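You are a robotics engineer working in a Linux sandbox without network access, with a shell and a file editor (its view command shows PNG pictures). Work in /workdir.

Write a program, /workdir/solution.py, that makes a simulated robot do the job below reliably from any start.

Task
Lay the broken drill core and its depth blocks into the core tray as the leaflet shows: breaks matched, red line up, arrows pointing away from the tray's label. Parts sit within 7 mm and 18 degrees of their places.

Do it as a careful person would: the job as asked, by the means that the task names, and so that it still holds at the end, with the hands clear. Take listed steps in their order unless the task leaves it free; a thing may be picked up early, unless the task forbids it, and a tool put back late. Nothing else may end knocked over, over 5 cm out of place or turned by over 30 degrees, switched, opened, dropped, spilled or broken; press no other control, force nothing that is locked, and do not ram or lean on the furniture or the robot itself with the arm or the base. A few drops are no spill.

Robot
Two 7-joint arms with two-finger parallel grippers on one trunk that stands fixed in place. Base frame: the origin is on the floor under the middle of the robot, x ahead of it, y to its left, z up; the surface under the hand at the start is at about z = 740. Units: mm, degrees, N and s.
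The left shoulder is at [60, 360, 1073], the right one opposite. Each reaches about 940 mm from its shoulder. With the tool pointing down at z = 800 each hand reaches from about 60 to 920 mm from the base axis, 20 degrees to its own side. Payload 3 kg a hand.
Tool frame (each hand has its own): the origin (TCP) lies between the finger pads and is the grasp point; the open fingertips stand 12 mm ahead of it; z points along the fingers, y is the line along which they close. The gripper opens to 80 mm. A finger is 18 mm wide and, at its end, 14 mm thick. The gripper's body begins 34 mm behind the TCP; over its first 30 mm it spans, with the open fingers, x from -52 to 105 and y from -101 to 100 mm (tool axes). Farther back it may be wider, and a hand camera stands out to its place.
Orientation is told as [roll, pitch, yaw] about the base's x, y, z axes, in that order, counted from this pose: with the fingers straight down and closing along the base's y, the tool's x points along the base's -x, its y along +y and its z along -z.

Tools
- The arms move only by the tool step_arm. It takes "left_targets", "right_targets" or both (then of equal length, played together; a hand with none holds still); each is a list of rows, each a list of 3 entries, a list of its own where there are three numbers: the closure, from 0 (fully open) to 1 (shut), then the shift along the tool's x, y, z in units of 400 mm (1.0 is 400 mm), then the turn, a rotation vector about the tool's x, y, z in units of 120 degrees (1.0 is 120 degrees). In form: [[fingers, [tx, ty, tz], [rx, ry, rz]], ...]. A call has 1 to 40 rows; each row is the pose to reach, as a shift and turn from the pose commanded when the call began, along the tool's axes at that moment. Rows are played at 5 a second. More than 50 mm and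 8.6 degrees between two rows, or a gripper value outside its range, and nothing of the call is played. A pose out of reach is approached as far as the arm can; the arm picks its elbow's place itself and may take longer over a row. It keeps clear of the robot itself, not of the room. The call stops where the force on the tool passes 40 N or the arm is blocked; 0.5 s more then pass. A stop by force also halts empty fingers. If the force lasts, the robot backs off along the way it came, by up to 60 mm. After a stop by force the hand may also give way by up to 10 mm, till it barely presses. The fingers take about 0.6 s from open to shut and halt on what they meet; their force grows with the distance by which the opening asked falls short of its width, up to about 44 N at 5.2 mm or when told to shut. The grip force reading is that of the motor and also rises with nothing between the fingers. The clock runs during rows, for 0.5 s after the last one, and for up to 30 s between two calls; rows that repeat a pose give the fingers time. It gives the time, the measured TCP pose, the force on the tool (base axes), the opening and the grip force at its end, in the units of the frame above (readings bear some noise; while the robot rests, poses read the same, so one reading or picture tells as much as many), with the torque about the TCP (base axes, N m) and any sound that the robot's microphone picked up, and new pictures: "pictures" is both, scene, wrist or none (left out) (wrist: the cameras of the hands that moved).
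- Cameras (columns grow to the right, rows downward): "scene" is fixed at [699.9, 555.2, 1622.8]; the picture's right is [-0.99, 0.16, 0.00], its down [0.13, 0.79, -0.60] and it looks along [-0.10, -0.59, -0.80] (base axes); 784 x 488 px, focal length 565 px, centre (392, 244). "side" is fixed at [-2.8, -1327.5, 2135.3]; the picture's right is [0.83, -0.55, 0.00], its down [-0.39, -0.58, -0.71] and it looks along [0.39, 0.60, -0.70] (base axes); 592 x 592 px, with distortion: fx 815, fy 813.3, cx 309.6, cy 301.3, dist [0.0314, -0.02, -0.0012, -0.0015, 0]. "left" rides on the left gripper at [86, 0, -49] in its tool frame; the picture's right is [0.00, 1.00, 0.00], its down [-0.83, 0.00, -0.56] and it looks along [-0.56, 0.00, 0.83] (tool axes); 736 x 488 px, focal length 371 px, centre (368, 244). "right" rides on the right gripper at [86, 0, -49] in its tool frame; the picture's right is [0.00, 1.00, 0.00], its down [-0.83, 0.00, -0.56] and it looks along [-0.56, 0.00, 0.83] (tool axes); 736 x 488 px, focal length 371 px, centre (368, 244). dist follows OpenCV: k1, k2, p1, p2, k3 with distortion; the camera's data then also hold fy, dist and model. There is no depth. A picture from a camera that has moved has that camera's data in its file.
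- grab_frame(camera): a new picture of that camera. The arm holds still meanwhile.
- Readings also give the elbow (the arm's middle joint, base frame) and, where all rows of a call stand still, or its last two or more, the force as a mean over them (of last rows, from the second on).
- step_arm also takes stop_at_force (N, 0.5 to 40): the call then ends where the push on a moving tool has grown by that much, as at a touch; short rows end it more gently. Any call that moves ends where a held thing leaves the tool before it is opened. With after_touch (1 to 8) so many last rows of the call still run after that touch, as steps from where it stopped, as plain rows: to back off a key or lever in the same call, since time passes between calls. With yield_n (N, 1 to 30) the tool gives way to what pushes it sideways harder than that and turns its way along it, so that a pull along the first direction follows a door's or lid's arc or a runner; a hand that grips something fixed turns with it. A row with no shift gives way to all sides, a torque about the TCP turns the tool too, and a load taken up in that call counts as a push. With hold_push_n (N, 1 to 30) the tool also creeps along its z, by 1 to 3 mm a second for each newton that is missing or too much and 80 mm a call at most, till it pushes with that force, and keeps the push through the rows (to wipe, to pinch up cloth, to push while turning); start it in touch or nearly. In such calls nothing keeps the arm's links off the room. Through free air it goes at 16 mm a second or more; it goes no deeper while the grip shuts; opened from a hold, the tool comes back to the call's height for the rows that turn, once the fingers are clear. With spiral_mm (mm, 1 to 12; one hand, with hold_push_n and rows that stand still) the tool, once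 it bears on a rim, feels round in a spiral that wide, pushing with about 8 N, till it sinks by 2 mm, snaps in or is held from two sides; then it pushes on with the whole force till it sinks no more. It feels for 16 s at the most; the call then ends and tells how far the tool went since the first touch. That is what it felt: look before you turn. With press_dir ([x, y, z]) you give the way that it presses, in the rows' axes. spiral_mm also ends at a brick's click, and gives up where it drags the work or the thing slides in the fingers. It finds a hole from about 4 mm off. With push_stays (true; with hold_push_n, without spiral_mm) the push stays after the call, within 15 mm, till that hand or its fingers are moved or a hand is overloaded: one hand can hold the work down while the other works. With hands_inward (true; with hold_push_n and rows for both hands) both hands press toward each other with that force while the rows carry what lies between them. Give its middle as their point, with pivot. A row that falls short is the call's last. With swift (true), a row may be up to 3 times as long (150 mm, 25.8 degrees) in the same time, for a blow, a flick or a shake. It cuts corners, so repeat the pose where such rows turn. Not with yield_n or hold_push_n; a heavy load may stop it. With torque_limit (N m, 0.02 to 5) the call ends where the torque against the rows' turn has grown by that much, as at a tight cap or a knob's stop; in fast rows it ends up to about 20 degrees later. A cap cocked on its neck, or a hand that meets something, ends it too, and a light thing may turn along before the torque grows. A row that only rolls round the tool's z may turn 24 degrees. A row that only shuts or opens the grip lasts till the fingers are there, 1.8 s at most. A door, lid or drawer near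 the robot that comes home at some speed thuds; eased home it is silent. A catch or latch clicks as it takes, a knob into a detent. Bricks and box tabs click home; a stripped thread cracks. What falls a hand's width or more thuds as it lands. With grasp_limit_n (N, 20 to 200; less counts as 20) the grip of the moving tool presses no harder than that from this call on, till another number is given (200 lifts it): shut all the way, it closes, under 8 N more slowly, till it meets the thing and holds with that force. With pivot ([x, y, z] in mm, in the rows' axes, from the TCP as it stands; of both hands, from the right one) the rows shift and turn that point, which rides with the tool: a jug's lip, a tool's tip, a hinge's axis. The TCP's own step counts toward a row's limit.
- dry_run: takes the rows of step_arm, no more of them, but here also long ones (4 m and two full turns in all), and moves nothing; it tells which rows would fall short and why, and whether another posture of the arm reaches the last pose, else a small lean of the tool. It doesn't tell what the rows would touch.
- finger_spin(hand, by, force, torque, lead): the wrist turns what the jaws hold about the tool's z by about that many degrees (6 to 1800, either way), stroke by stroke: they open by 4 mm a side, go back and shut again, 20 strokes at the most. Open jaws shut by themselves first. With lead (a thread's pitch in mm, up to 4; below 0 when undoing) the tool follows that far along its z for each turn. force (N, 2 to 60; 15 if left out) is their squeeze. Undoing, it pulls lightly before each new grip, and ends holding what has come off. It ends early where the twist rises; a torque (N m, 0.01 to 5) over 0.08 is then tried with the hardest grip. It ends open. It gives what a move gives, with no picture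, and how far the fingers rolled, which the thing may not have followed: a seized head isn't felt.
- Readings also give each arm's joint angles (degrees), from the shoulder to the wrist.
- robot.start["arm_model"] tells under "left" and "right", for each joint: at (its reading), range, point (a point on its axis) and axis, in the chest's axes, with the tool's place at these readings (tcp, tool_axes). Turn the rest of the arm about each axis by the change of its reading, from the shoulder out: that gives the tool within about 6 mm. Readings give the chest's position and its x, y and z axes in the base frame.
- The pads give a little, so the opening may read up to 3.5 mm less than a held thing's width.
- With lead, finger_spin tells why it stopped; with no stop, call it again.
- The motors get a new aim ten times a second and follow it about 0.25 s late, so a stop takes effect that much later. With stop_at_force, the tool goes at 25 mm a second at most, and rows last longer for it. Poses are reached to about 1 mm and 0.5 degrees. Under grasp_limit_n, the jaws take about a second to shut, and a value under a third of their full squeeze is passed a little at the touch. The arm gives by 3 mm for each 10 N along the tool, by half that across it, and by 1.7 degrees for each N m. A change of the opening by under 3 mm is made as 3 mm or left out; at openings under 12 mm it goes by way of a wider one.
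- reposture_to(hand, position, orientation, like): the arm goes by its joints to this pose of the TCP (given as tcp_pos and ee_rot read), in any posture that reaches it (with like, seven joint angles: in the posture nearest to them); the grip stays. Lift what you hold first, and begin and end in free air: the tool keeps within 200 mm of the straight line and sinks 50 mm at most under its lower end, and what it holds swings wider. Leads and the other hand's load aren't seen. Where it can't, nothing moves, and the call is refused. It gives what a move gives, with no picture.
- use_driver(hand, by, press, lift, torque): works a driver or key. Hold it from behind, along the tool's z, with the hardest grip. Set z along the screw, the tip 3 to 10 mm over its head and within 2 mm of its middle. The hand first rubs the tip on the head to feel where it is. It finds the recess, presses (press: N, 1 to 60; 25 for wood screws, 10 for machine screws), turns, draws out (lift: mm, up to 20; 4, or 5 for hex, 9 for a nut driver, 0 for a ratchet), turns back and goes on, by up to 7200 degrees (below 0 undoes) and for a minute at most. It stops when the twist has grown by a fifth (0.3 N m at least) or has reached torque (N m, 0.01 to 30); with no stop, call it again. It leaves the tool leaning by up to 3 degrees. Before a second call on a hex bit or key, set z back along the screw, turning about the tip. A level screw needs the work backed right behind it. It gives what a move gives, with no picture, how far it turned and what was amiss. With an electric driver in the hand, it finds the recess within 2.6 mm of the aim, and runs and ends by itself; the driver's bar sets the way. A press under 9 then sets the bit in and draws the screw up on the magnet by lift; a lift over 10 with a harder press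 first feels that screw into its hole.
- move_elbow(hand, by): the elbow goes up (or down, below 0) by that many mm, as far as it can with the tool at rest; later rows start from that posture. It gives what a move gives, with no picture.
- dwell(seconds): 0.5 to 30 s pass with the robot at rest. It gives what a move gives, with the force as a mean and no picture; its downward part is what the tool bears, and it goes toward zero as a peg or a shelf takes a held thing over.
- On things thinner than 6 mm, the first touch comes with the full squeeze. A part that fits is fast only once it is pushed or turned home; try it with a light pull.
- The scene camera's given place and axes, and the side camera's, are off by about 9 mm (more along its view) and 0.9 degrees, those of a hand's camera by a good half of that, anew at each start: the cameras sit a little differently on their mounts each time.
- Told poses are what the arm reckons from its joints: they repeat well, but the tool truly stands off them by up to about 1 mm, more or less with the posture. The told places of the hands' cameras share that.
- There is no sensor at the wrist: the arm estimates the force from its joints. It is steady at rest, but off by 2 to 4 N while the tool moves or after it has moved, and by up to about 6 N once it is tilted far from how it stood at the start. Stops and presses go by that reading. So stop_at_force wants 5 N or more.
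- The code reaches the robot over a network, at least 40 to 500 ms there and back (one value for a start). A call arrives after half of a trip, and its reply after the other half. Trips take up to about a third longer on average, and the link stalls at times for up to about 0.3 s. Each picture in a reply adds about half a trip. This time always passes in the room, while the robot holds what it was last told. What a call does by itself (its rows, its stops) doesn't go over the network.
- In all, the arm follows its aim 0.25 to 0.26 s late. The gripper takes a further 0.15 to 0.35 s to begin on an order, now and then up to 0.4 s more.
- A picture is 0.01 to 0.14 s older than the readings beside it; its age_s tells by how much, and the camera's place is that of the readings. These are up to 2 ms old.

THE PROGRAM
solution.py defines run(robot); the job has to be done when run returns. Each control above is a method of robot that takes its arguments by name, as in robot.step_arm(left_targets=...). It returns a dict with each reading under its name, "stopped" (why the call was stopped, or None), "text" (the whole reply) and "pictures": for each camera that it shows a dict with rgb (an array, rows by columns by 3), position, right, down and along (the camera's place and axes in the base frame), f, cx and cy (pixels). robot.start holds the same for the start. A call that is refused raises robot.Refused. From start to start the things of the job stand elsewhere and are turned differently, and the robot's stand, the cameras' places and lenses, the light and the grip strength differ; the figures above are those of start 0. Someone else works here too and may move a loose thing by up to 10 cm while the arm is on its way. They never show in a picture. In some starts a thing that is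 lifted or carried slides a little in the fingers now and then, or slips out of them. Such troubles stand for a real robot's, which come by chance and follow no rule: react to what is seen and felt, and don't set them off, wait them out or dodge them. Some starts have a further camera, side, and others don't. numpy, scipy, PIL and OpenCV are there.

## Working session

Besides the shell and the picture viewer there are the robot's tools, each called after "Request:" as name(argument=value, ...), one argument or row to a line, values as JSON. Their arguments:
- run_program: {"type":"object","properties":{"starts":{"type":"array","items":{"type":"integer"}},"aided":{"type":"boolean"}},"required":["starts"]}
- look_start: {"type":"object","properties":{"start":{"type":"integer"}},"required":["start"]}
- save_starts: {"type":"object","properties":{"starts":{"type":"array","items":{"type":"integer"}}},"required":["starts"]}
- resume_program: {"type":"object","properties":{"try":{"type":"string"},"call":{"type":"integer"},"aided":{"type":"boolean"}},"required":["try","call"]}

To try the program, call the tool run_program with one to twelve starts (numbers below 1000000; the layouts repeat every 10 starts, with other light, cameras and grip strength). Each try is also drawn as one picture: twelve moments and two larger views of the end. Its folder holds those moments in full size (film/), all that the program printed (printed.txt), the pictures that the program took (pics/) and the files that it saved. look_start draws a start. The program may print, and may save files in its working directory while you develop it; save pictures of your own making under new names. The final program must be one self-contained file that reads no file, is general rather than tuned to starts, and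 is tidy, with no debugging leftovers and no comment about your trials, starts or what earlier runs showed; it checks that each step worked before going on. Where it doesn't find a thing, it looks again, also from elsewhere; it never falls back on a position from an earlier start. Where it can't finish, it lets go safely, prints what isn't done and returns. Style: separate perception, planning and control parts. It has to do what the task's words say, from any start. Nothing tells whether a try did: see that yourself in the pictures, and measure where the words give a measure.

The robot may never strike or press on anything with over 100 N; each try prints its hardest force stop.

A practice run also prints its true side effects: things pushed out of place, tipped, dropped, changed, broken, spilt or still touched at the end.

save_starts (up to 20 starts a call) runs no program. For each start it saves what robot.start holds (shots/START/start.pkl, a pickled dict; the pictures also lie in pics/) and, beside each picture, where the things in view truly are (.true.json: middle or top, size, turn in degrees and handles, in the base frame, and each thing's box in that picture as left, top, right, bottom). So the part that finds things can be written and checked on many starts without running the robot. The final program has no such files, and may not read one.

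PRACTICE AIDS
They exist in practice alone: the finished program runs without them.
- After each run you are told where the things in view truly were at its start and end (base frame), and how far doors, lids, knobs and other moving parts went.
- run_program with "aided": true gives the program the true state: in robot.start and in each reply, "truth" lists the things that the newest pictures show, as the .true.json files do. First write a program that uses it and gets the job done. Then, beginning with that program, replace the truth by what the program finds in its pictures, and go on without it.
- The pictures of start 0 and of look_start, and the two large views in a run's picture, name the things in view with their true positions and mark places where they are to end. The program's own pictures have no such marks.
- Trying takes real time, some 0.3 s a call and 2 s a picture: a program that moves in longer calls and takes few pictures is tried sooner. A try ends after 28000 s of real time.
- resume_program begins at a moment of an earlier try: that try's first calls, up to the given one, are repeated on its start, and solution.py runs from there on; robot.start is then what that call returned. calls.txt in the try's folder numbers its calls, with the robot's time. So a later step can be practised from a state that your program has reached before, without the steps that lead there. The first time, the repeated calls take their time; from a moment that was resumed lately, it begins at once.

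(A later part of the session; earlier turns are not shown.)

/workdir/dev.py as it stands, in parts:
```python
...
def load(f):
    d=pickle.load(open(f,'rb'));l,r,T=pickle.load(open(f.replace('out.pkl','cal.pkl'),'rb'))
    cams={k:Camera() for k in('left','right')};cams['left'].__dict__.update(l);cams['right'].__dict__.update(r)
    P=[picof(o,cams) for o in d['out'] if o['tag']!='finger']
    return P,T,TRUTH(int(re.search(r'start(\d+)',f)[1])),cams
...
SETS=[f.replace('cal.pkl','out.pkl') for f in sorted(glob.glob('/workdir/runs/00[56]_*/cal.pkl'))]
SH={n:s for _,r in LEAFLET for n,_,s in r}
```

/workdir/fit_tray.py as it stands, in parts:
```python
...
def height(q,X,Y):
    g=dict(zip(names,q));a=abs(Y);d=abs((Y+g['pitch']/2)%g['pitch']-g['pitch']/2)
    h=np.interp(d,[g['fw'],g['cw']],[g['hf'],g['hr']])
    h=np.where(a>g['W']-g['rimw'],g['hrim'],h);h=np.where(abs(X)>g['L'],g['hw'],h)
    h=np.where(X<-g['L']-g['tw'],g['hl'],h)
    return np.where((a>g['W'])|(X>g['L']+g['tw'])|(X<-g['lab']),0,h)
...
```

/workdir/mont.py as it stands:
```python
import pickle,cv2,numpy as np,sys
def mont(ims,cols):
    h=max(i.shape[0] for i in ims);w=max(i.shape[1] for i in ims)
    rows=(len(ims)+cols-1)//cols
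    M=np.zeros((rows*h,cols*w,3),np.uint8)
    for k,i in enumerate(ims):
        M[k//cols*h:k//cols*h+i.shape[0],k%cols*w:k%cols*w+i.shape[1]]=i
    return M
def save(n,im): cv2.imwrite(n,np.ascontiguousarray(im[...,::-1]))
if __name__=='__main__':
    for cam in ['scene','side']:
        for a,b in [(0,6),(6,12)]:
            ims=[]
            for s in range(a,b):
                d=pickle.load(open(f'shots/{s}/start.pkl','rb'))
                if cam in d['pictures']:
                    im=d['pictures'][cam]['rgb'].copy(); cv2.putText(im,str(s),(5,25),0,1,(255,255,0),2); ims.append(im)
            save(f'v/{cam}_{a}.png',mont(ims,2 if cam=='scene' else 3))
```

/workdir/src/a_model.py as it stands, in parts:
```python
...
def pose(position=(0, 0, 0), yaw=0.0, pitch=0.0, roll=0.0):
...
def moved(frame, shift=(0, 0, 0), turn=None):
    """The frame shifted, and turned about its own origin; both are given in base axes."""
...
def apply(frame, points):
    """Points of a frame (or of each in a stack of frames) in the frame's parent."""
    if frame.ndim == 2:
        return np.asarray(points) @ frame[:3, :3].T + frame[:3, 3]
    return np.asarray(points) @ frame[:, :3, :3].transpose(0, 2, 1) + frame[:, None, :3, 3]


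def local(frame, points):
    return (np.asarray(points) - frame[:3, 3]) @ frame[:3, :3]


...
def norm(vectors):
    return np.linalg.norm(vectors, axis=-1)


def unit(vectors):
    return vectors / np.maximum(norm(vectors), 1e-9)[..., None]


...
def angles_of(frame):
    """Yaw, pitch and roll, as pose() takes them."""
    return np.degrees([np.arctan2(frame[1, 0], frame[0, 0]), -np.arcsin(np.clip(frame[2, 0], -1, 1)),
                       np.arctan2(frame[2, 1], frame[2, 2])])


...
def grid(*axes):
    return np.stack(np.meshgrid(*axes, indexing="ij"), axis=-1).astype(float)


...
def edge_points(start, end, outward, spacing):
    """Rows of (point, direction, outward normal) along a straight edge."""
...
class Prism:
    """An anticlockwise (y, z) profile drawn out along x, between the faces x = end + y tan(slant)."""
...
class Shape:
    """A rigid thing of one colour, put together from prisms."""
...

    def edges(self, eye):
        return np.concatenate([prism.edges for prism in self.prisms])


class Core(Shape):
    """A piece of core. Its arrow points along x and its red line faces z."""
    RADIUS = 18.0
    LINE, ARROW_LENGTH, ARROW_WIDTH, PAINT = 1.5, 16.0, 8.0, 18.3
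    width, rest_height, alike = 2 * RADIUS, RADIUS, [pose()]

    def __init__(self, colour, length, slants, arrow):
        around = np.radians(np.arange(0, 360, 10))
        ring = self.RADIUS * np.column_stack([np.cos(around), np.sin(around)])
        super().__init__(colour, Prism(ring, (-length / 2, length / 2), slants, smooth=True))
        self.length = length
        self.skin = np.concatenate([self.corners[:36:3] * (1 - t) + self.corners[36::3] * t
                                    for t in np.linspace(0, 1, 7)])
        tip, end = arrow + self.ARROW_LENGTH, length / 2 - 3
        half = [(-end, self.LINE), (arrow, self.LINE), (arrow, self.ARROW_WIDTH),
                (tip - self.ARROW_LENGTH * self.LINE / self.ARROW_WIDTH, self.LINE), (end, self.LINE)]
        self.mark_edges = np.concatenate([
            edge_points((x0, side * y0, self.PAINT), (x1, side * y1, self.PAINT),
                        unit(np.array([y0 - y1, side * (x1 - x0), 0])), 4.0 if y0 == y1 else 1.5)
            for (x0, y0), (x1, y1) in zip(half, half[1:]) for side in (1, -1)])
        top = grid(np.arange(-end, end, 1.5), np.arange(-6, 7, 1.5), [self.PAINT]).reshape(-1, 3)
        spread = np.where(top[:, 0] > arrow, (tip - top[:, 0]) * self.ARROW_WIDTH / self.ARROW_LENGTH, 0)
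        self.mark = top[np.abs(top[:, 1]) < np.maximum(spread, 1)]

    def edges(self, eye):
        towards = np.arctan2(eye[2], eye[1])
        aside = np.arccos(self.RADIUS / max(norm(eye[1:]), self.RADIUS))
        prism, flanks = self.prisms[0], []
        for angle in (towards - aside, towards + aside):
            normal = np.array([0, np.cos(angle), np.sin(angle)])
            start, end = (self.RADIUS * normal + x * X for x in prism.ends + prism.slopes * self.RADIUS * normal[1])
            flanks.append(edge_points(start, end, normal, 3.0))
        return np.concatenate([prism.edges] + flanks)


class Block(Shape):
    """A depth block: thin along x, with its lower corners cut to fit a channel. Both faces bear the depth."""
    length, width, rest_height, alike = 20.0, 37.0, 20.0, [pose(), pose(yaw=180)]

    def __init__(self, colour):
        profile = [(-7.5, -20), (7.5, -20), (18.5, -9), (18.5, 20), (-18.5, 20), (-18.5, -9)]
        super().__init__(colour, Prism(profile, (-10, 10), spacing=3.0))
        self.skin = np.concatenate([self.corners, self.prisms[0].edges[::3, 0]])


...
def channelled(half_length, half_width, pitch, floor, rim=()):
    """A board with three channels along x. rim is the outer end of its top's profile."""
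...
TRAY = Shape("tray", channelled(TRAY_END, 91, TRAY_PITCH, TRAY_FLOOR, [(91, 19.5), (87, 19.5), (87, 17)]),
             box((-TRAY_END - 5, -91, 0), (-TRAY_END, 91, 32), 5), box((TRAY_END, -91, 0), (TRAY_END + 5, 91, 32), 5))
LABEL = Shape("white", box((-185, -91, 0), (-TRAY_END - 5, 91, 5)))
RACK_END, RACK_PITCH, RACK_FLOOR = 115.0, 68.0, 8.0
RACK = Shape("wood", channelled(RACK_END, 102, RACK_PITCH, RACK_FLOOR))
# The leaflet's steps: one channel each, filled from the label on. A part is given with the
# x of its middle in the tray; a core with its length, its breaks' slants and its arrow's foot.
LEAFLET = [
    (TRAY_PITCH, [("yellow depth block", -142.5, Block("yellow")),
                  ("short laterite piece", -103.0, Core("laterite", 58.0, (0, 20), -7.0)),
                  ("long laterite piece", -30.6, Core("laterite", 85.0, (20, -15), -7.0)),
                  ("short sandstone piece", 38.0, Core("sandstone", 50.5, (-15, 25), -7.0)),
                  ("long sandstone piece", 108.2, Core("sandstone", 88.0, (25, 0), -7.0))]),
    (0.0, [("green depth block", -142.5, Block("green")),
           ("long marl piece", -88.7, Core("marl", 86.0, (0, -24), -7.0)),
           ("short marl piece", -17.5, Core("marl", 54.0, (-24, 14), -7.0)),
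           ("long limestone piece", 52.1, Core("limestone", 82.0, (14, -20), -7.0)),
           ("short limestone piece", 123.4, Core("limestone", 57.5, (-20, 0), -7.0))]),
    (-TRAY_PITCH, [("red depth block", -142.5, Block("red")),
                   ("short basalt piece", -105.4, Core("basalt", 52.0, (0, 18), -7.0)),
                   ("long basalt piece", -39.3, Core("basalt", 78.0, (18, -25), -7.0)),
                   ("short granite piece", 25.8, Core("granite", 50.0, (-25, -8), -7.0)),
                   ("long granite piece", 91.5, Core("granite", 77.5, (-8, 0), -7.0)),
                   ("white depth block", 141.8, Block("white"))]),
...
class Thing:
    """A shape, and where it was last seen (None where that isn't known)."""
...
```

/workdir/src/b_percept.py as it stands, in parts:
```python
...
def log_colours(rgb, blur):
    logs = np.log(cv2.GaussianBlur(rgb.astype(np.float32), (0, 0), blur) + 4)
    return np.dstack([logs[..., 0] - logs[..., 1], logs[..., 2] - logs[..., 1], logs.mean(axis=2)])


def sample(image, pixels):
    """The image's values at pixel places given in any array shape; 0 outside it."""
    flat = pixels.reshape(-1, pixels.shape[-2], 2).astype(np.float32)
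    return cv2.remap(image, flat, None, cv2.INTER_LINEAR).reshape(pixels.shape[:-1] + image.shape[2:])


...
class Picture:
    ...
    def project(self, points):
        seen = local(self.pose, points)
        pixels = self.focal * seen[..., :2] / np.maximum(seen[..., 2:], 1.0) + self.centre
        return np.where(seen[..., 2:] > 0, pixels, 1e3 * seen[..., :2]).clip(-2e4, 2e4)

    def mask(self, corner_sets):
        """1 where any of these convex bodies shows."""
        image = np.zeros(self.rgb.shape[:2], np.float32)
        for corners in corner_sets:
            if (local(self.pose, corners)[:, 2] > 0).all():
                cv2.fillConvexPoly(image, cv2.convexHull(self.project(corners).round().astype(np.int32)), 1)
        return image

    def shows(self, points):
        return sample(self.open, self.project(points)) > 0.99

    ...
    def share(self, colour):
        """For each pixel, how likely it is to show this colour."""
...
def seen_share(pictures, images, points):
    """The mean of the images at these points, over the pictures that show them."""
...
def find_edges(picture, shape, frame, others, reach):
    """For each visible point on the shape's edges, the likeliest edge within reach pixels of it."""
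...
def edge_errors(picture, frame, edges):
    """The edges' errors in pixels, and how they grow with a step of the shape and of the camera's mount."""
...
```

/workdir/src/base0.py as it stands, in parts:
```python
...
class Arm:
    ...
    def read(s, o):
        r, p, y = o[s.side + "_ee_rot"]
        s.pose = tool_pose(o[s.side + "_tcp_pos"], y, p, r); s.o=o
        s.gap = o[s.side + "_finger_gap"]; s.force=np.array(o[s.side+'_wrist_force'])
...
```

View /workdir/runs/007_start2/film.png

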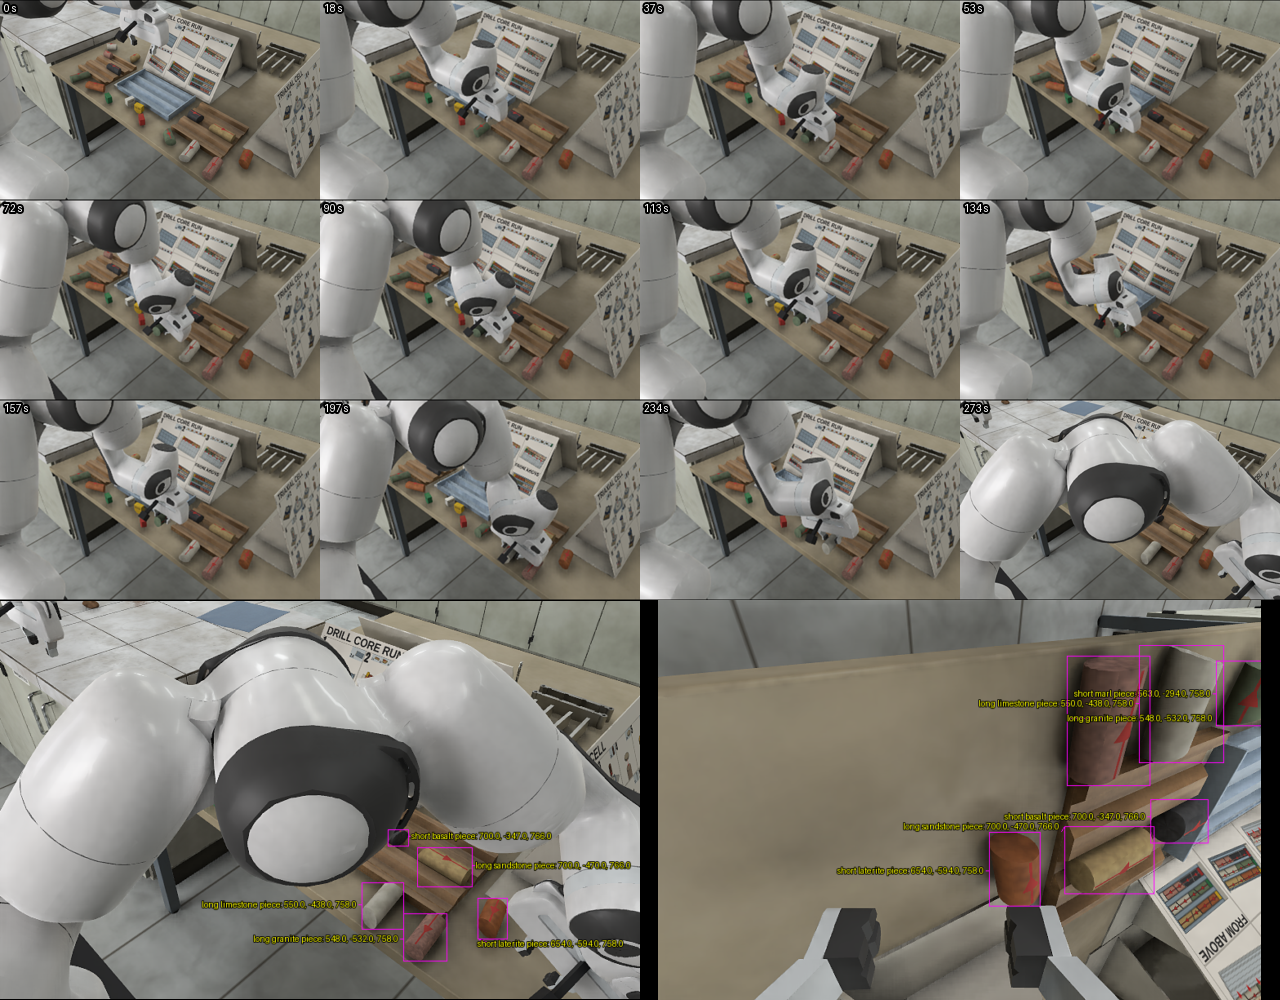

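```bash
cd /workdir && python - <<'E'
s=open('src/a_model.py').read()
a=s.index('class Core(Shape):');b=s.index('    def edges(self, eye):\n        towards')
s=s[:a]+'''class Core(Shape):
    """A piece of core. Its arrow points along x and its red line faces z. It rests on one of its facets."""
    RADIUS, FACET = 18.0, 18
    LINE, ARROW_FOOT, ARROW_TIP, ARROW_WIDTH = 1.5, -7.0, 9.5, 8.0
    alike = [pose()]
    rests = [pose((0, 0, 18), roll=roll) for roll in range(-180, 180, FACET)]

    def __init__(self, colour, length, slants):
        around = np.radians(np.arange(0, 360, 10))
        ring = self.RADIUS * np.column_stack([np.cos(around), np.sin(around)])
        super().__init__(colour, Prism(ring, (-length / 2, length / 2), slants, smooth=True))
        self.length = length
        self.skin = np.concatenate([self.corners[:36:3] * (1 - t) + self.corners[36::3] * t
                                    for t in np.linspace(0, 1, 7)])
        end, taper = length / 2 - 3, self.ARROW_WIDTH / (self.ARROW_TIP - self.ARROW_FOOT)
        half = [(-end, self.LINE), (self.ARROW_FOOT, self.LINE), (self.ARROW_FOOT, self.ARROW_WIDTH),
                (self.ARROW_TIP - self.LINE / taper, self.LINE), (end, self.LINE)]
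        self.mark_edges = np.concatenate([
            edge_points((x0, side * y0, 0), (x1, side * y1, 0),
                        unit(np.array([y0 - y1, side * (x1 - x0), 0])), 4.0 if y0 == y1 else 1.5)
            for (x0, y0), (x1, y1) in zip(half, half[1:]) for side in (1, -1)])
        top = grid(np.arange(-end, end, 1.5), np.arange(-6, 7, 1.5), [0]).reshape(-1, 3)
        spread = np.where(top[:, 0] > self.ARROW_FOOT, (self.ARROW_TIP - top[:, 0]) * taper, 0)
        self.mark = top[np.abs(top[:, 1]) < np.maximum(spread, 1)]
        for points in (self.mark, self.mark_edges[:, 0]):
            points[:, 2] = np.sqrt((self.RADIUS + 0.4) ** 2 - points[:, 1] ** 2)

'''+s[b:]
s=s.replace('''    length, width, rest_height, alike = 20.0, 37.0, 20.0, [pose(), pose(yaw=180)]
''','''    length, alike = 20.0, [pose(), pose(yaw=180)]
    rests = [pose((0, 0, 20)), pose((0, 0, 20), roll=180), pose((0, 0, 10), pitch=90), pose((0, 0, 10), pitch=-90),
             pose((0, 0, 18.5), roll=90), pose((0, 0, 18.5), roll=-90)]
''')
s=s.replace('''[(-7.5, -20), (7.5, -20), (18.5, -9), (18.5, 20), (-18.5, 20), (-18.5, -9)]''','''[(-7.5, -20), (7.5, -20), (18.3, -9), (18.3, 20), (-18.3, 20), (-18.3, -9)]''').replace("Prism(profile, (-10, 10), spacing=3.0)","Prism(profile, (-9.8, 9.8), spacing=3.0)")
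for o,n in (('58.0, (0, 20)','56.5, (0, 20)'),('85.0, (20','83.0, (20'),('50.5, (-15','48.7, (-15'),('88.0, (25','86.5, (25'),('86.0, (0','84.2, (0'),('54.0, (-24','52.5, (-24'),('82.0, (14','80.5, (14'),('57.5, (-20','56.5, (-20'),('52.0, (0','50.7, (0'),('78.0, (18','76.4, (18'),('50.0, (-25','48.4, (-25'),('77.5, (-8','76.6, (-8')):
    assert o in s;s=s.replace(o,n)
s=s.replace('), -7.0))',')))').replace("a core with its length, its breaks' slants and its arrow's foot.","a core with its length and its breaks' slants.")
open('src/a_model.py','w').write(s)
E
cat > src/c_find.py <<'E'


# ======================================================================================
# Perception: finding things
# ======================================================================================

CELL = 4.0
GROUND = grid(np.arange(380, 1040, CELL), np.arange(-1000, 760, CELL), [0])[:, :, 0]


def usual_table_colour(pictures, height):
    """The commonest beige in the pictures at the table's height."""
    points = GROUND[::2, ::2].reshape(-1, 3) + height * Z
    colours = np.concatenate([sample(log_colours(picture.rgb, 1.5), picture.project(points))[picture.shows(points)]
                              for picture in pictures])
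    middle = np.array([0.10, -0.19, 4.7])
    for window in (0.1, 0.07, 0.05, 0.04, 0.03):
        near = (norm(colours[:, :2] - middle[:2]) < window) & (np.abs(colours[:, 2] - middle[2]) < 0.7)
        if near.any():
            middle = np.median(colours[near], axis=0)
    return middle


def ground_map(pictures, colour, height):
    """How much of a colour the pictures show at each cell of a level plane."""
    return seen_share(pictures, [picture.share(colour) for picture in pictures], GROUND + height * Z)


def peaks_of(scores, least, apart):
    """The cells of a map's peaks, best first."""
    scores = scores.copy()
    while scores.max() > least:
        cell = np.unravel_index(scores.argmax(), scores.shape)
        yield cell
        scores[norm(GROUND - GROUND[cell]) < apart] = least


def board_guesses(pictures, shape, height):
    """Rough poses, but for a half turn, at which a flat thing like the tray may lie on the table."""
    shares = ground_map(pictures, shape.colour, height + 14)
    cells = grid(*[np.arange(-52, 53) * CELL] * 2, [0])[:, :, 0]
    yaws, scores = np.arange(0, 180, 3), []
    for yaw in yaws:
        outside = (np.abs(local(pose(yaw=yaw), cells)) - shape.high)[..., :2].max(axis=-1)
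        body, rim = outside < 0, (outside >= 0) & (outside < 16)
        scores.append(cv2.filter2D(shares, -1, body / body.sum() - 0.5 * rim / rim.sum()))
    return [pose(GROUND[cell] + height * Z, yaws[np.argmax(scores, axis=0)[cell]])
            for cell in peaks_of(np.max(scores, axis=0), 0.2, 200)]


def stereo_points(first, second):
    """Points on the textured surfaces that two pictures, taken side by side, have in common."""
    right = unit(second.eye - first.eye)
    down = unit(np.cross(first.pose[:3, 2], right))
    pixels = grid(*map(np.arange, first.open.shape))[..., ::-1] - first.centre
    rays = pixels @ [right, down] + first.focal * np.cross(right, down)
    greys = [sample(cv2.GaussianBlur(picture.rgb[..., 1], (0, 0), 0.8), picture.project(picture.eye + rays))
             for picture in (first, second)]
    matcher = cv2.StereoSGBM_create(0, 128, 5, 200, 800, disp12MaxDiff=1, uniquenessRatio=20,
                                    speckleWindowSize=150, speckleRange=1, mode=cv2.STEREO_SGBM_MODE_HH)
    disparity = matcher.compute(*(np.pad(grey, ((0, 0), (128, 0))) for grey in greys))[:, 128:] / 16
    textured = np.abs(cv2.Sobel(cv2.GaussianBlur(np.log(greys[0] + np.float32(30)), (0, 0), 1), -1, 1, 0)) > 0.12
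    keep = textured & (disparity > 12)
    points = first.eye + rays[keep] * norm(second.eye - first.eye) / disparity[keep][:, None]
    points = points[::len(points) // 30000 + 1]
    colours = [sample(picture.colours, picture.project(points)) for picture in (first, second)]
    return points[first.shows(points) & second.shows(points) & (norm(colours[0] - colours[1]) < 0.2)]
E
cat > t6.py <<'E'
from dev import *
ims=[]
for f in SETS:
    P,T,tr,cams=load(f);t=time.time()
    for c in cams.values():
        n=usual_table_colour([p for p in P[:10] if p.camera is c],740);print(n-c.table_colour,end=' ')
    print('%.1f'%(time.time()-t));t=time.time()
    for sh in(TRAY,RACK):
        for g in board_guesses(P[:10:2],sh,740):
            V=sorted([p for p in P if p.shows(g[None,:3,3])[0]],key=lambda p:norm(p.eye-g[:3,3]))[:5]
            for y in (0,90)[:1+(sh is RACK)]:
                r=fit(V,sh,g@pose(yaw=y),reaches=(10,6,3,2),slack=(20,20,1,.05,.05,5));print('   ',sh.colour,g[:3,3],angles_of(g)[0],'->',r.pose[:3,3],angles_of(r.pose)[0].round(1),round(r.score,2))
    print('%.1f'%(time.time()-t));t=time.time()
    pts=np.concatenate([stereo_points(*P[i:i+2]) for i in range(0,10,2)]);print(len(pts),'%.1f'%(time.time()-t))
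    pts=pts[np.argsort(pts[:,2])];pts=pts[pts[:,2]>730];im=np.zeros((400,900,3),np.uint8);u=((pts[:,1]+1050)/2).astype(int);v=((pts[:,0]-380)/2).astype(int);k=(u>=0)&(u<900)&(v>=0)&(v<400)
    im[v[k],u[k]]=cv2.applyColorMap(np.clip((pts[k,2]-720)*.8,0,255).astype(np.uint8),cv2.COLORMAP_TURBO)[:,0,::-1];ims.append(im)
save('v/a.png',mont(ims[:6],2))
E
python t6.py
```

```text
[-0.    0.01  0.03] [-0.    0.    0.05] 0.2
    tray [756. -56. 740.] 90.0 -> [760.22 -58.72 744.18] 90.0 0.41
    tray [ 796. -252.  740.] 111.0 -> [ 794.83 -251.92  739.37] 110.1 0.1
    tray [796. 140. 740.] 69.0 -> [793.71 139.8  739.55] 70.4 0.07
    wood [ 736. -368.  740.] 93.0 -> [ 736.02 -371.56  738.02] 92.1 0.34
    wood [ 736. -368.  740.] 93.0 -> [ 739.57 -367.71  739.5 ] -175.9 0.24
    wood [760. 252. 740.] 0.0 -> [758.99 254.23 738.7 ] -0.6 0.15
    wood [760. 252. 740.] 0.0 -> [760.11 248.47 740.76] 90.0 0.59
7.3
90017 1.7
[0.   0.01 0.07] [ 0.  0. -0.] 0.1
    tray [ 768. -160.  740.] 87.0 -> [ 765.19 -160.03  740.25] 90.2 0.9
    tray [ 780. -360.  740.] 96.00000000000001 -> [ 774.78 -361.73  738.76] 93.8 0.19
    tray [780.  40. 740.] 84.0 -> [776.63  40.19 738.28] 85.2 0.18
    wood [ 752. -448.  740.] 0.0 -> [ 748.95 -447.86  738.79] 1.0 0.29
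    wood [ 752. -448.  740.] 0.0 -> [ 751.02 -446.81  740.36] 90.1 0.53
    wood [748. 152. 740.] 0.0 -> [742.39 153.33 738.57] -0.3 0.24
    wood [748. 152. 740.] 0.0 -> [749.77 148.31 739.46] 90.0 0.57
7.9
78479 1.6
[-0.    0.    0.14] [-0.   -0.    0.05] 0.2
    tray [ 716. -264.  740.] 87.0 -> [ 715.22 -259.98  740.89] 89.9 0.87
    tray [724. -64. 740.] 87.0 -> [715.3  -61.01 741.11] 90.0 0.29
    tray [ 728. -464.  740.] 96.00000000000001 -> [ 715.08 -467.15  740.96] 90.0 0.26
    wood [704.  68. 740.] 90.0 -> [700.28  71.3  741.12] 90.0 0.85
    wood [704.  68. 740.] 90.0 -> [708.9   67.75 739.37] 179.2 0.19
    wood [ 700. -544.  740.] 0.0 -> [ 692.52 -544.24  739.64] 0.1 0.1
    wood [ 700. -544.  740.] 0.0 -> [ 700.05 -540.38  740.8 ] 90.0 0.54
7.3
97182 1.5
[-0.01  0.01  0.28] [-0.   -0.    0.03] 0.1
    tray [ 720. -108.  740.] 93.0 -> [ 715.12 -109.72  741.7 ] 89.8 0.86
    tray [ 712. -308.  740.] 87.0 -> [ 714.62 -310.63  741.73] 89.9 0.29
    tray [704.  92. 740.] 96.00000000000001 -> [715.62  94.58 741.59] 89.9 0.27
    wood [ 708. -416.  740.] 93.0 -> [ 703.73 -419.9   739.56] 91.6 0.42
    wood [ 708. -416.  740.] 93.0 -> [ 707.28 -415.33  740.35] -177.0 0.24
    wood [704. 216. 740.] 90.0 -> [700.94 221.54 741.33] 89.9 0.72
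    wood [704. 216. 740.] 90.0 -> [699.64 214.12 739.28] 178.1 0.13
7.7
94007 1.5
[0.   0.01 0.18] [-0.    0.    0.01] 0.1
    tray [ 716. -160.  740.] 93.0 -> [ 714.95 -159.4   740.05] 89.9 0.88
    tray [ 728. -360.  740.] 96.00000000000001 -> [ 716.94 -362.46  740.06] 91.0 0.24
    tray [728.  40. 740.] 84.0 -> [721.55  42.14 739.77] 87.0 0.25
    wood [696. 184. 740.] 0.0 -> [693.33 184.1  739.46] -0.4 0.36
    wood [696. 184. 740.] 0.0 -> [700.23 184.42 740.07] 89.9 0.68
    wood [ 700. -448.  740.] 0.0 -> [ 693.89 -448.21  738.88] 0.5 0.14
    wood [ 700. -448.  740.] 0.0 -> [ 699.9  -447.39  740.22] 90.0 0.54
8.5
93914 1.5
[-0.01  0.01  0.08] [-0.01  0.01 -0.  ] 0.1
    tray [ 716. -160.  740.] 87.0 -> [ 714.95 -159.42  740.62] 90.0 0.89
    tray [ 732. -360.  740.] 102.0 -> [ 731.14 -361.88  740.7 ] 101.2 0.2
    tray [728.  40. 740.] 87.0 -> [727.09  39.63 737.03] 86.1 0.14
    wood [696. 152. 740.] 0.0 -> [692.61 153.78 738.49] 0.3 0.18
    wood [696. 152. 740.] 0.0 -> [699.62 148.   740.28] 90.1 0.51
    wood [ 704. -468.  740.] 90.0 -> [ 700.32 -470.5   740.19] 90.1 0.67
    wood [ 704. -468.  740.] 90.0 -> [ 701.54 -468.38  739.32] -179.6 0.38
8.6
79481 1.5
[-0.    0.01  0.19] [-0.    0.   -0.01] 0.1
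    tray [716. -60. 740.] 87.0 -> [715.2  -59.3  740.84] 90.1 0.88
    tray [ 728. -260.  740.] 96.00000000000001 -> [ 715.44 -265.18  740.98] 90.1 0.28
    tray [724. 140. 740.] 87.0 -> [714.79 142.82 740.76] 90.1 0.29
    wood [708. 268. 740.] 90.0 -> [702.18 272.5  738.27] 90.7 0.53
    wood [708. 268. 740.] 90.0 -> [711.31 267.96 740.44] 179.2 0.17
    wood [ 704. -384.  740.] 0.0 -> [ 698.57 -383.45  738.98] 0.2 0.14
    wood [ 704. -384.  740.] 0.0 -> [ 700.56 -380.32  740.9 ] 90.1 0.51
7.4
89954 1.5
```

View /workdir/v/a.png

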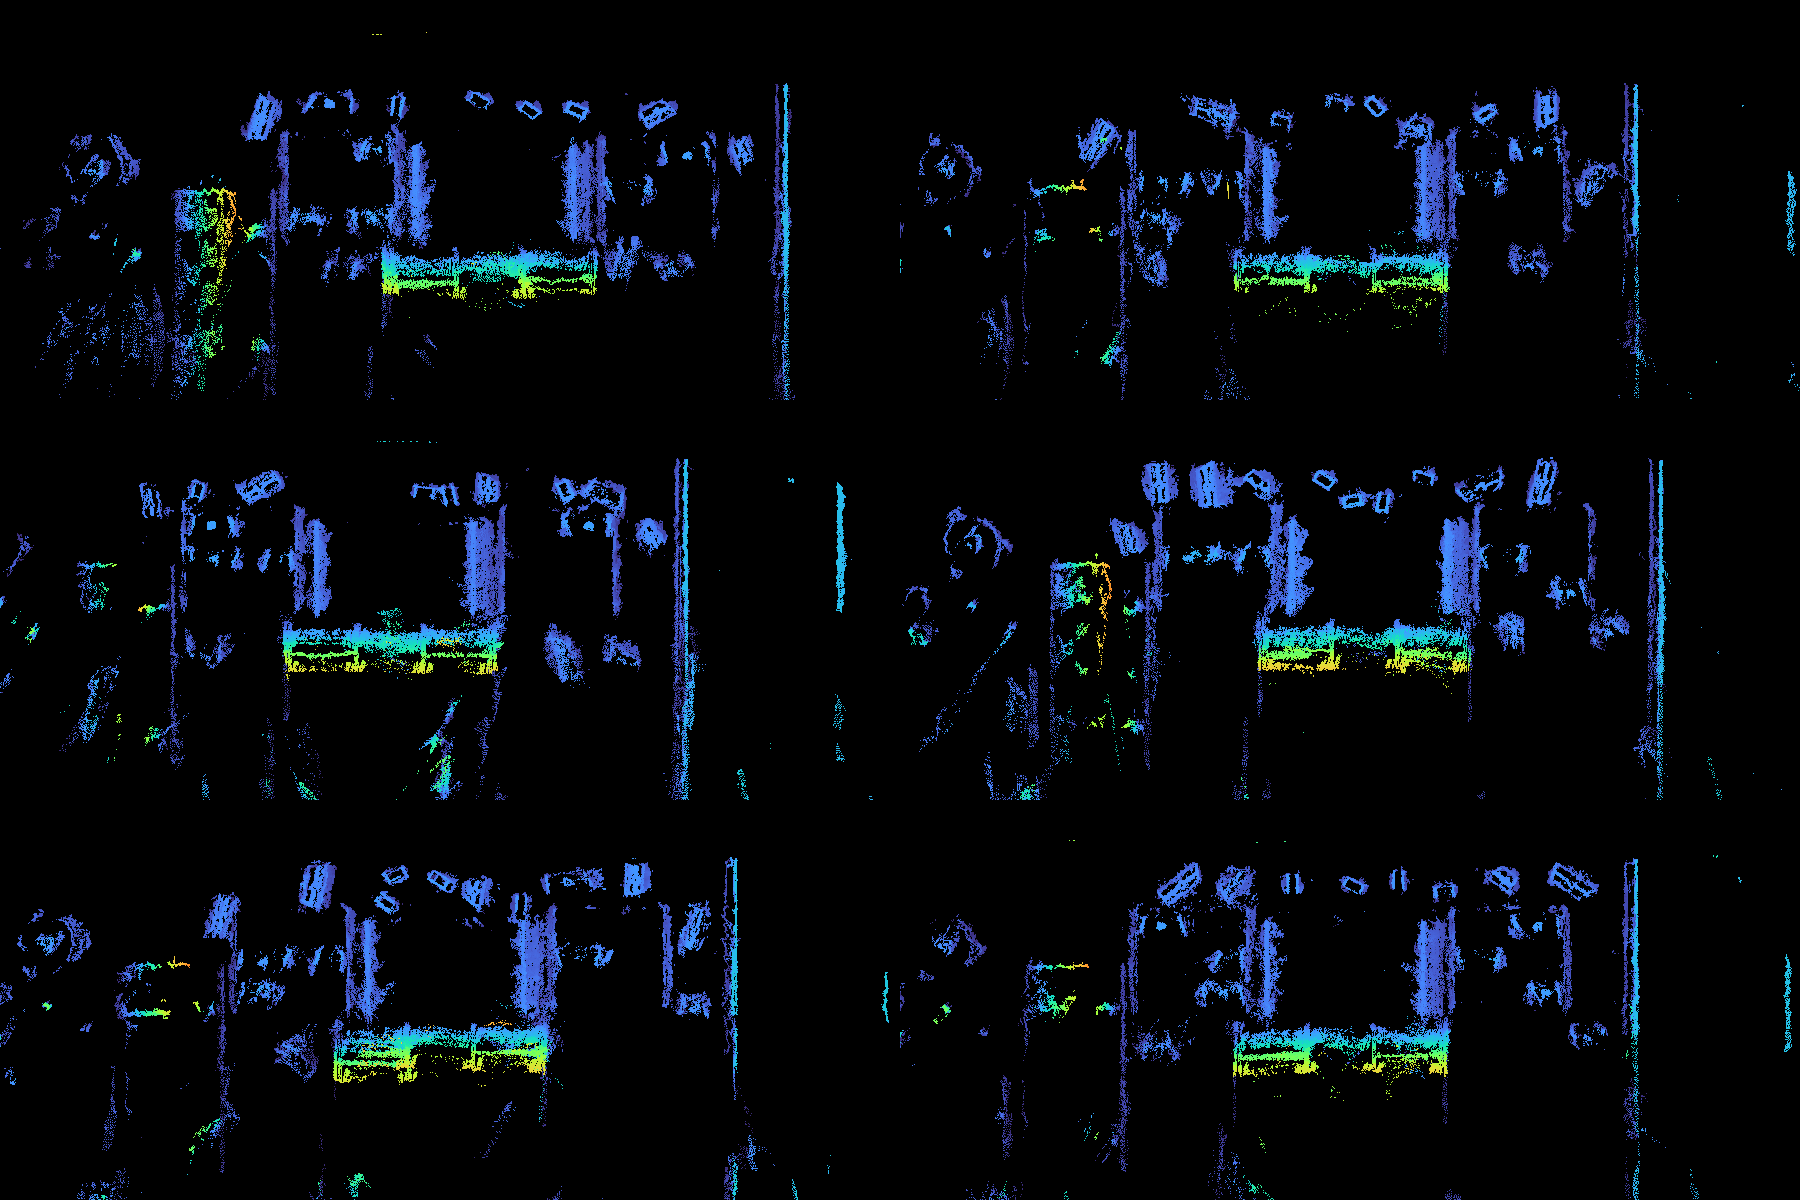

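```bash
cd /workdir && cat > t7.py <<'E'
from dev import *
ims=[]
for f in SETS:
    P,T,tr,cams=load(f);t=time.time()
    oth=[Thing(SH[n],pose(t['centre'],t['yaw'])) for n,t in tr.items()]+[Thing(TRAY,T)]
    for g in board_guesses(P[:10:2],Shape("wood", channelled(133, 102, 68, 8)),740)[:2]:
        V=sorted([p for p in P if p.shows(g[None,:3,3])[0]],key=lambda p:norm(p.eye-g[:3,3]))[:7]
        g=pose(g[:3,3],90);L,W=134,102
        for rr in (8,4,2):
            sh=Shape("wood", channelled(L, W, 68, 8));r=fit(V,sh,g,oth,reaches=(rr,rr/2),slack=(20,20,1,.05,.05,5));g=r.pose
            A=[];b=[];Ws=[]
            for p in V:
                e=find_edges(p,sh,g,oth,max(2,rr*p.focal/norm(p.eye-g[:3,3])))
                err,bs,_=edge_errors(p,g,e);gl=bs[:,:3]@g[:3,:3];q=e.points;ch=(q[:,1]+34)%68-34
                A.append(np.column_stack([bs[:,[0,1,2,5]],gl[:,0]*np.sign(q[:,0])*(abs(q[:,0])>L-.01),gl[:,1]*np.sign(q[:,1])*(abs(q[:,1])>W-.01),gl[:,2]*(q[:,2]>19.9),gl[:,1]*np.sign(ch)*(abs(abs(ch)-20.5)<.01),gl[:,1]*np.sign(ch)*(abs(abs(ch)-8.5)<.01)]));b.append(err);Ws.append(e.weights)
            A=np.concatenate(A);b=np.concatenate(b);Ws=np.concatenate(Ws);x=np.zeros(A.shape[1])
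            for it in range(8):
                w=Ws/(1+((b+A@x)/(rr*.8**it))**2)**2;x=-np.linalg.solve(A.T@(w[:,None]*A)+np.eye(len(x))*.02,A.T@(w*b))
            L+=x[4];W+=x[5];g=moved(g,x[:3])
        print(f[5:17],g[:3,3]-T[:3,3],angles_of(g)[0].round(1),round(r.score,2),'L %.1f W %.1f'%(L,W),x[6:])
E
python t7.py
```

```text
dir/runs/005 [ -31.07 -303.12    0.26] 89.3 0.26 L 136.0 W 102.3 [ 1.24 -0.22 -0.51]
dir/runs/005 [ 16.2  307.94   2.39] 88.9 0.26 L 130.2 W 102.2 [1.19 0.12 0.07]
dir/runs/005 [ -14.   -294.61   -0.03] 90.1 0.59 L 129.9 W 102.3 [-0.04  0.01  0.17]
dir/runs/005 [  9.72 323.72   0.56] 89.7 0.32 L 136.1 W 99.2 [0.19 0.2  0.18]
dir/runs/005 [-14.98 320.7    0.59] 90.0 0.67 L 132.6 W 102.1 [-0.43 -0.1   0.14]
dir/runs/005 [ -15.28 -292.47    0.2 ] 90.0 0.68 L 127.4 W 102.0 [-0.03 -0.    0.14]
dir/runs/006 [  -8.33 -303.46  -10.14] 89.9 0.38 L 137.1 W 102.7 [0.28 0.26 0.28]
dir/runs/006 [-14.13 312.26  -0.34] 89.9 0.68 L 127.6 W 102.2 [-0.47 -0.12  0.11]
dir/runs/006 [-14.63 312.31   0.04] 89.9 0.73 L 127.5 W 102.3 [-0.25 -0.05  0.02]
dir/runs/006 [ -14.94 -302.3    -0.02] 90.0 0.64 L 137.4 W 102.1 [-0.06  0.05  0.06]
dir/runs/006 [ -14.58 -306.39   -0.37] 90.1 0.59 L 133.2 W 102.2 [-0.05  0.    0.03]
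dir/runs/006 [-15.44 319.63   0.15] 90.1 0.58 L 131.9 W 102.2 [-0.22 -0.13  0.13]
dir/runs/006 [-15.43 313.94  -0.19] 90.1 0.73 L 125.6 W 102.2 [-0.08 -0.05  0.08]
dir/runs/006 [ -26.57 -302.45   12.09] 90.0 0.32 L 130.3 W 100.0 [ 0.09  0.27 -0.01]
```

```bash
cd /workdir && cat > t7.py <<'E'
from dev import *
ims=[]
for f in SETS:
    P,T,tr,cams=load(f)
    G=grid(np.arange(-130,110,1.),np.arange(-520,540,1.),[12])[:,:,0]+T[:3,3]
    W=np.array([p.shows(G)/(1+abs(p.eye[1]-G[...,1]))**1 for p in P[:10]]);I=np.array([sample(p.rgb,p.project(G)) for p in P[:10]])
    im=np.take_along_axis(I,W.argmax(0)[None,...,None],0)[0].copy()
    for y in range(-500,540,50): im[:8,y+520]=255;cv2.putText(im,str(y),(y+505,20),0,.35,(255,255,0))
    ims.append(im[:200])
save('v/a.png',mont(ims,1))
E
python t7.py
```

```text
(no output)
```

View /workdir/v/a.png

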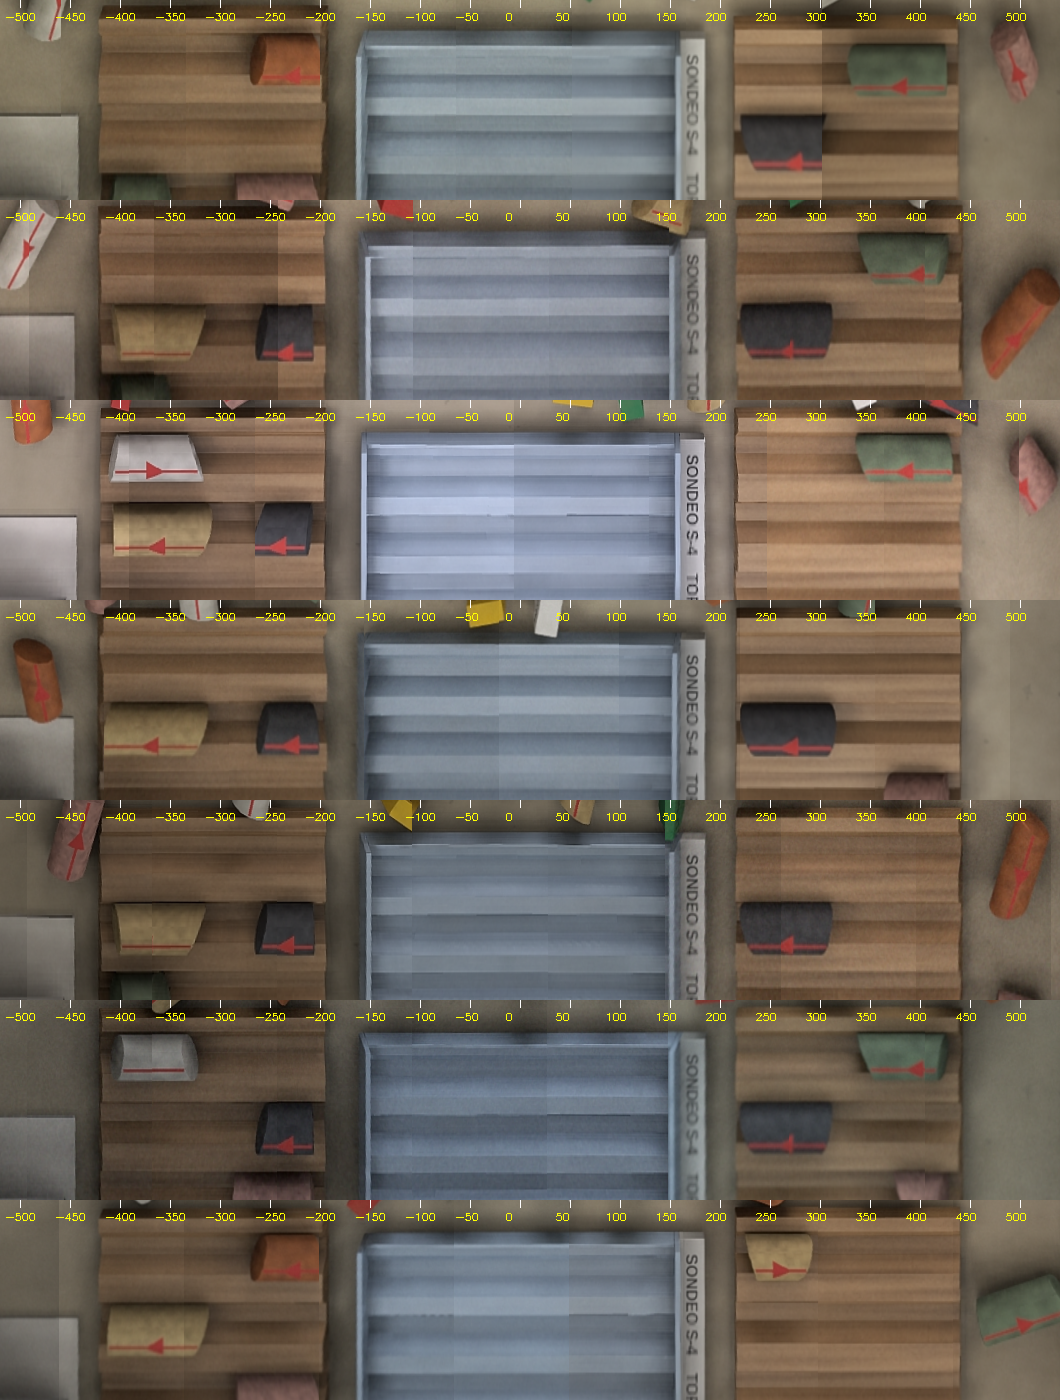

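```bash
cd /workdir && sed -i 's/RACK_END, RACK_PITCH, RACK_FLOOR = 115.0/RACK_END, RACK_PITCH, RACK_FLOOR = 112.5/' src/a_model.py && cat > t8.py <<'E'
from dev import *
S={}
ims=[]
for f in SETS:
    P,T,tr,cams=load(f)
    for c in cams.values(): c.table_colour=usual_table_colour([p for p in P[:10] if p.camera is c],740)
    th={n:Thing(SH[n],pose(t['centre'],t['yaw'])) for n,t in tr.items()}
    racks=[Thing(RACK,pose(T[:3,3]+[-15,y,0],90)) for y in(-307.5,327.5)]
    for side,c in cams.items():
        acc={}
        for p in P:
            if p.camera is not c: continue
            L=log_colours(p.rgb,1)-c.table_colour;M={n:p.mask([apply(t.pose,t.shape.corners)]) for n,t in th.items()};allm=cv2.dilate(sum(M.values()),np.ones((13,13)))
            for n,m in M.items():
                if tr[n]['centre'][0]>850: continue
                k=(cv2.erode(m,np.ones((11,11)))>0)&(p.open>0)&(allm<1.5)
                if 'piece' in n:
                    mk=p.mask([apply(th[n].pose,np.array([(x,y,17.) for x in(-60,60) for y in(-10,10)]))]);k&=cv2.dilate(mk,np.ones((5,5)))==0
                    q=apply(th[n].pose,np.array([(-2.,0,18.3)]))
                    if p.shows(q)[0]: acc.setdefault('mark',[]).append(sample(L,p.project(q)))
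                acc.setdefault(SH[n].colour,[]).append(L[k])
            for t in racks+[Thing(TRAY,T)]:
                k=(cv2.erode(p.mask([apply(t.pose,t.shape.prisms[0].corners)]),np.ones((25,25)))>0)&(p.open>0)&(allm<.5);acc.setdefault(t.shape.colour,[]).append(L[k][::7])
        for n,a in acc.items():
            a=np.concatenate(a)
            if len(a)>20: S.setdefault(n,[]).append(np.percentile(a,[10,50,90],axis=0))
    for p in (P[0],P[6]):
        names=list(COLOURS);sh=np.array([p.share(n) for n in names]);pal=np.array([(120,110,90),(150,80,20),(100,150,255),(60,60,60),(255,120,0),(220,200,100),(100,180,120),(200,200,180),(90,0,120),(255,150,180),(255,255,0),(0,255,0),(255,255,255),(255,0,0)])
        ims.append(cv2.resize(np.tensordot(sh,pal,(0,0)).astype(np.uint8),None,fx=.6,fy=.6,interpolation=cv2.INTER_AREA))
np.set_printoptions(precision=3)
for n,a in S.items():
    a=np.array(a);print('%-10s'%n,len(a),'mean',a[:,1].mean(0),'between',a[:,1].std(0),'within',(a[:,2]-a[:,0]).mean(0)/2.56)
print(np.array(S['wood'])[:,1])
save('v/a.png',mont(ims,4))
E
python t8.py
```

```text
yellow     14 mean [ 0.13  -1.031 -0.237] between [0.016 0.034 0.193] within [0.018 0.08  0.215]
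laterite   12 mean [ 0.411 -0.282 -0.545] between [0.009 0.013 0.142] within [0.013 0.03  0.181]
green      14 mean [-0.662 -0.242 -0.596] between [0.026 0.008 0.137] within [0.082 0.025 0.259]
mark       13 mean [ 0.842  0.091 -0.328] between [0.028 0.004 0.017] within [0.105 0.038 0.079]
marl       13 mean [-0.166 -0.049 -0.406] between [0.013 0.01  0.174] within [0.019 0.024 0.261]
limestone  12 mean [-0.039  0.073  0.077] between [0.008 0.01  0.088] within [0.011 0.016 0.215]
red        13 mean [ 0.834  0.02  -0.636] between [0.032 0.025 0.212] within [0.071 0.038 0.206]
basalt     14 mean [-0.061  0.172 -0.724] between [0.011 0.008 0.118] within [0.014 0.014 0.166]
granite    14 mean [ 0.202  0.055 -0.245] between [0.008 0.011 0.138] within [0.011 0.014 0.208]
white      14 mean [-0.062  0.112  0.25 ] between [0.009 0.013 0.179] within [0.011 0.018 0.23 ]
wood       14 mean [ 0.132 -0.103 -0.188] between [0.003 0.003 0.047] within [0.028 0.041 0.172]
tray       14 mean [-0.166  0.238  0.154] between [0.005 0.006 0.043] within [0.012 0.016 0.139]
sandstone  13 mean [ 0.079 -0.191 -0.148] between [0.01  0.01  0.104] within [0.013 0.015 0.194]
[[ 0.126 -0.1   -0.135]
 [ 0.136 -0.101 -0.236]
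 [ 0.13  -0.106 -0.152]
 [ 0.134 -0.101 -0.229]
 [ 0.127 -0.108 -0.081]
 [ 0.134 -0.102 -0.217]
 [ 0.132 -0.103 -0.146]
 [ 0.134 -0.102 -0.206]
 [ 0.134 -0.104 -0.191]
 [ 0.132 -0.099 -0.194]
 [ 0.13  -0.105 -0.241]
 [ 0.134 -0.102 -0.234]
 [ 0.133 -0.11  -0.144]
 [ 0.134 -0.101 -0.228]]
```

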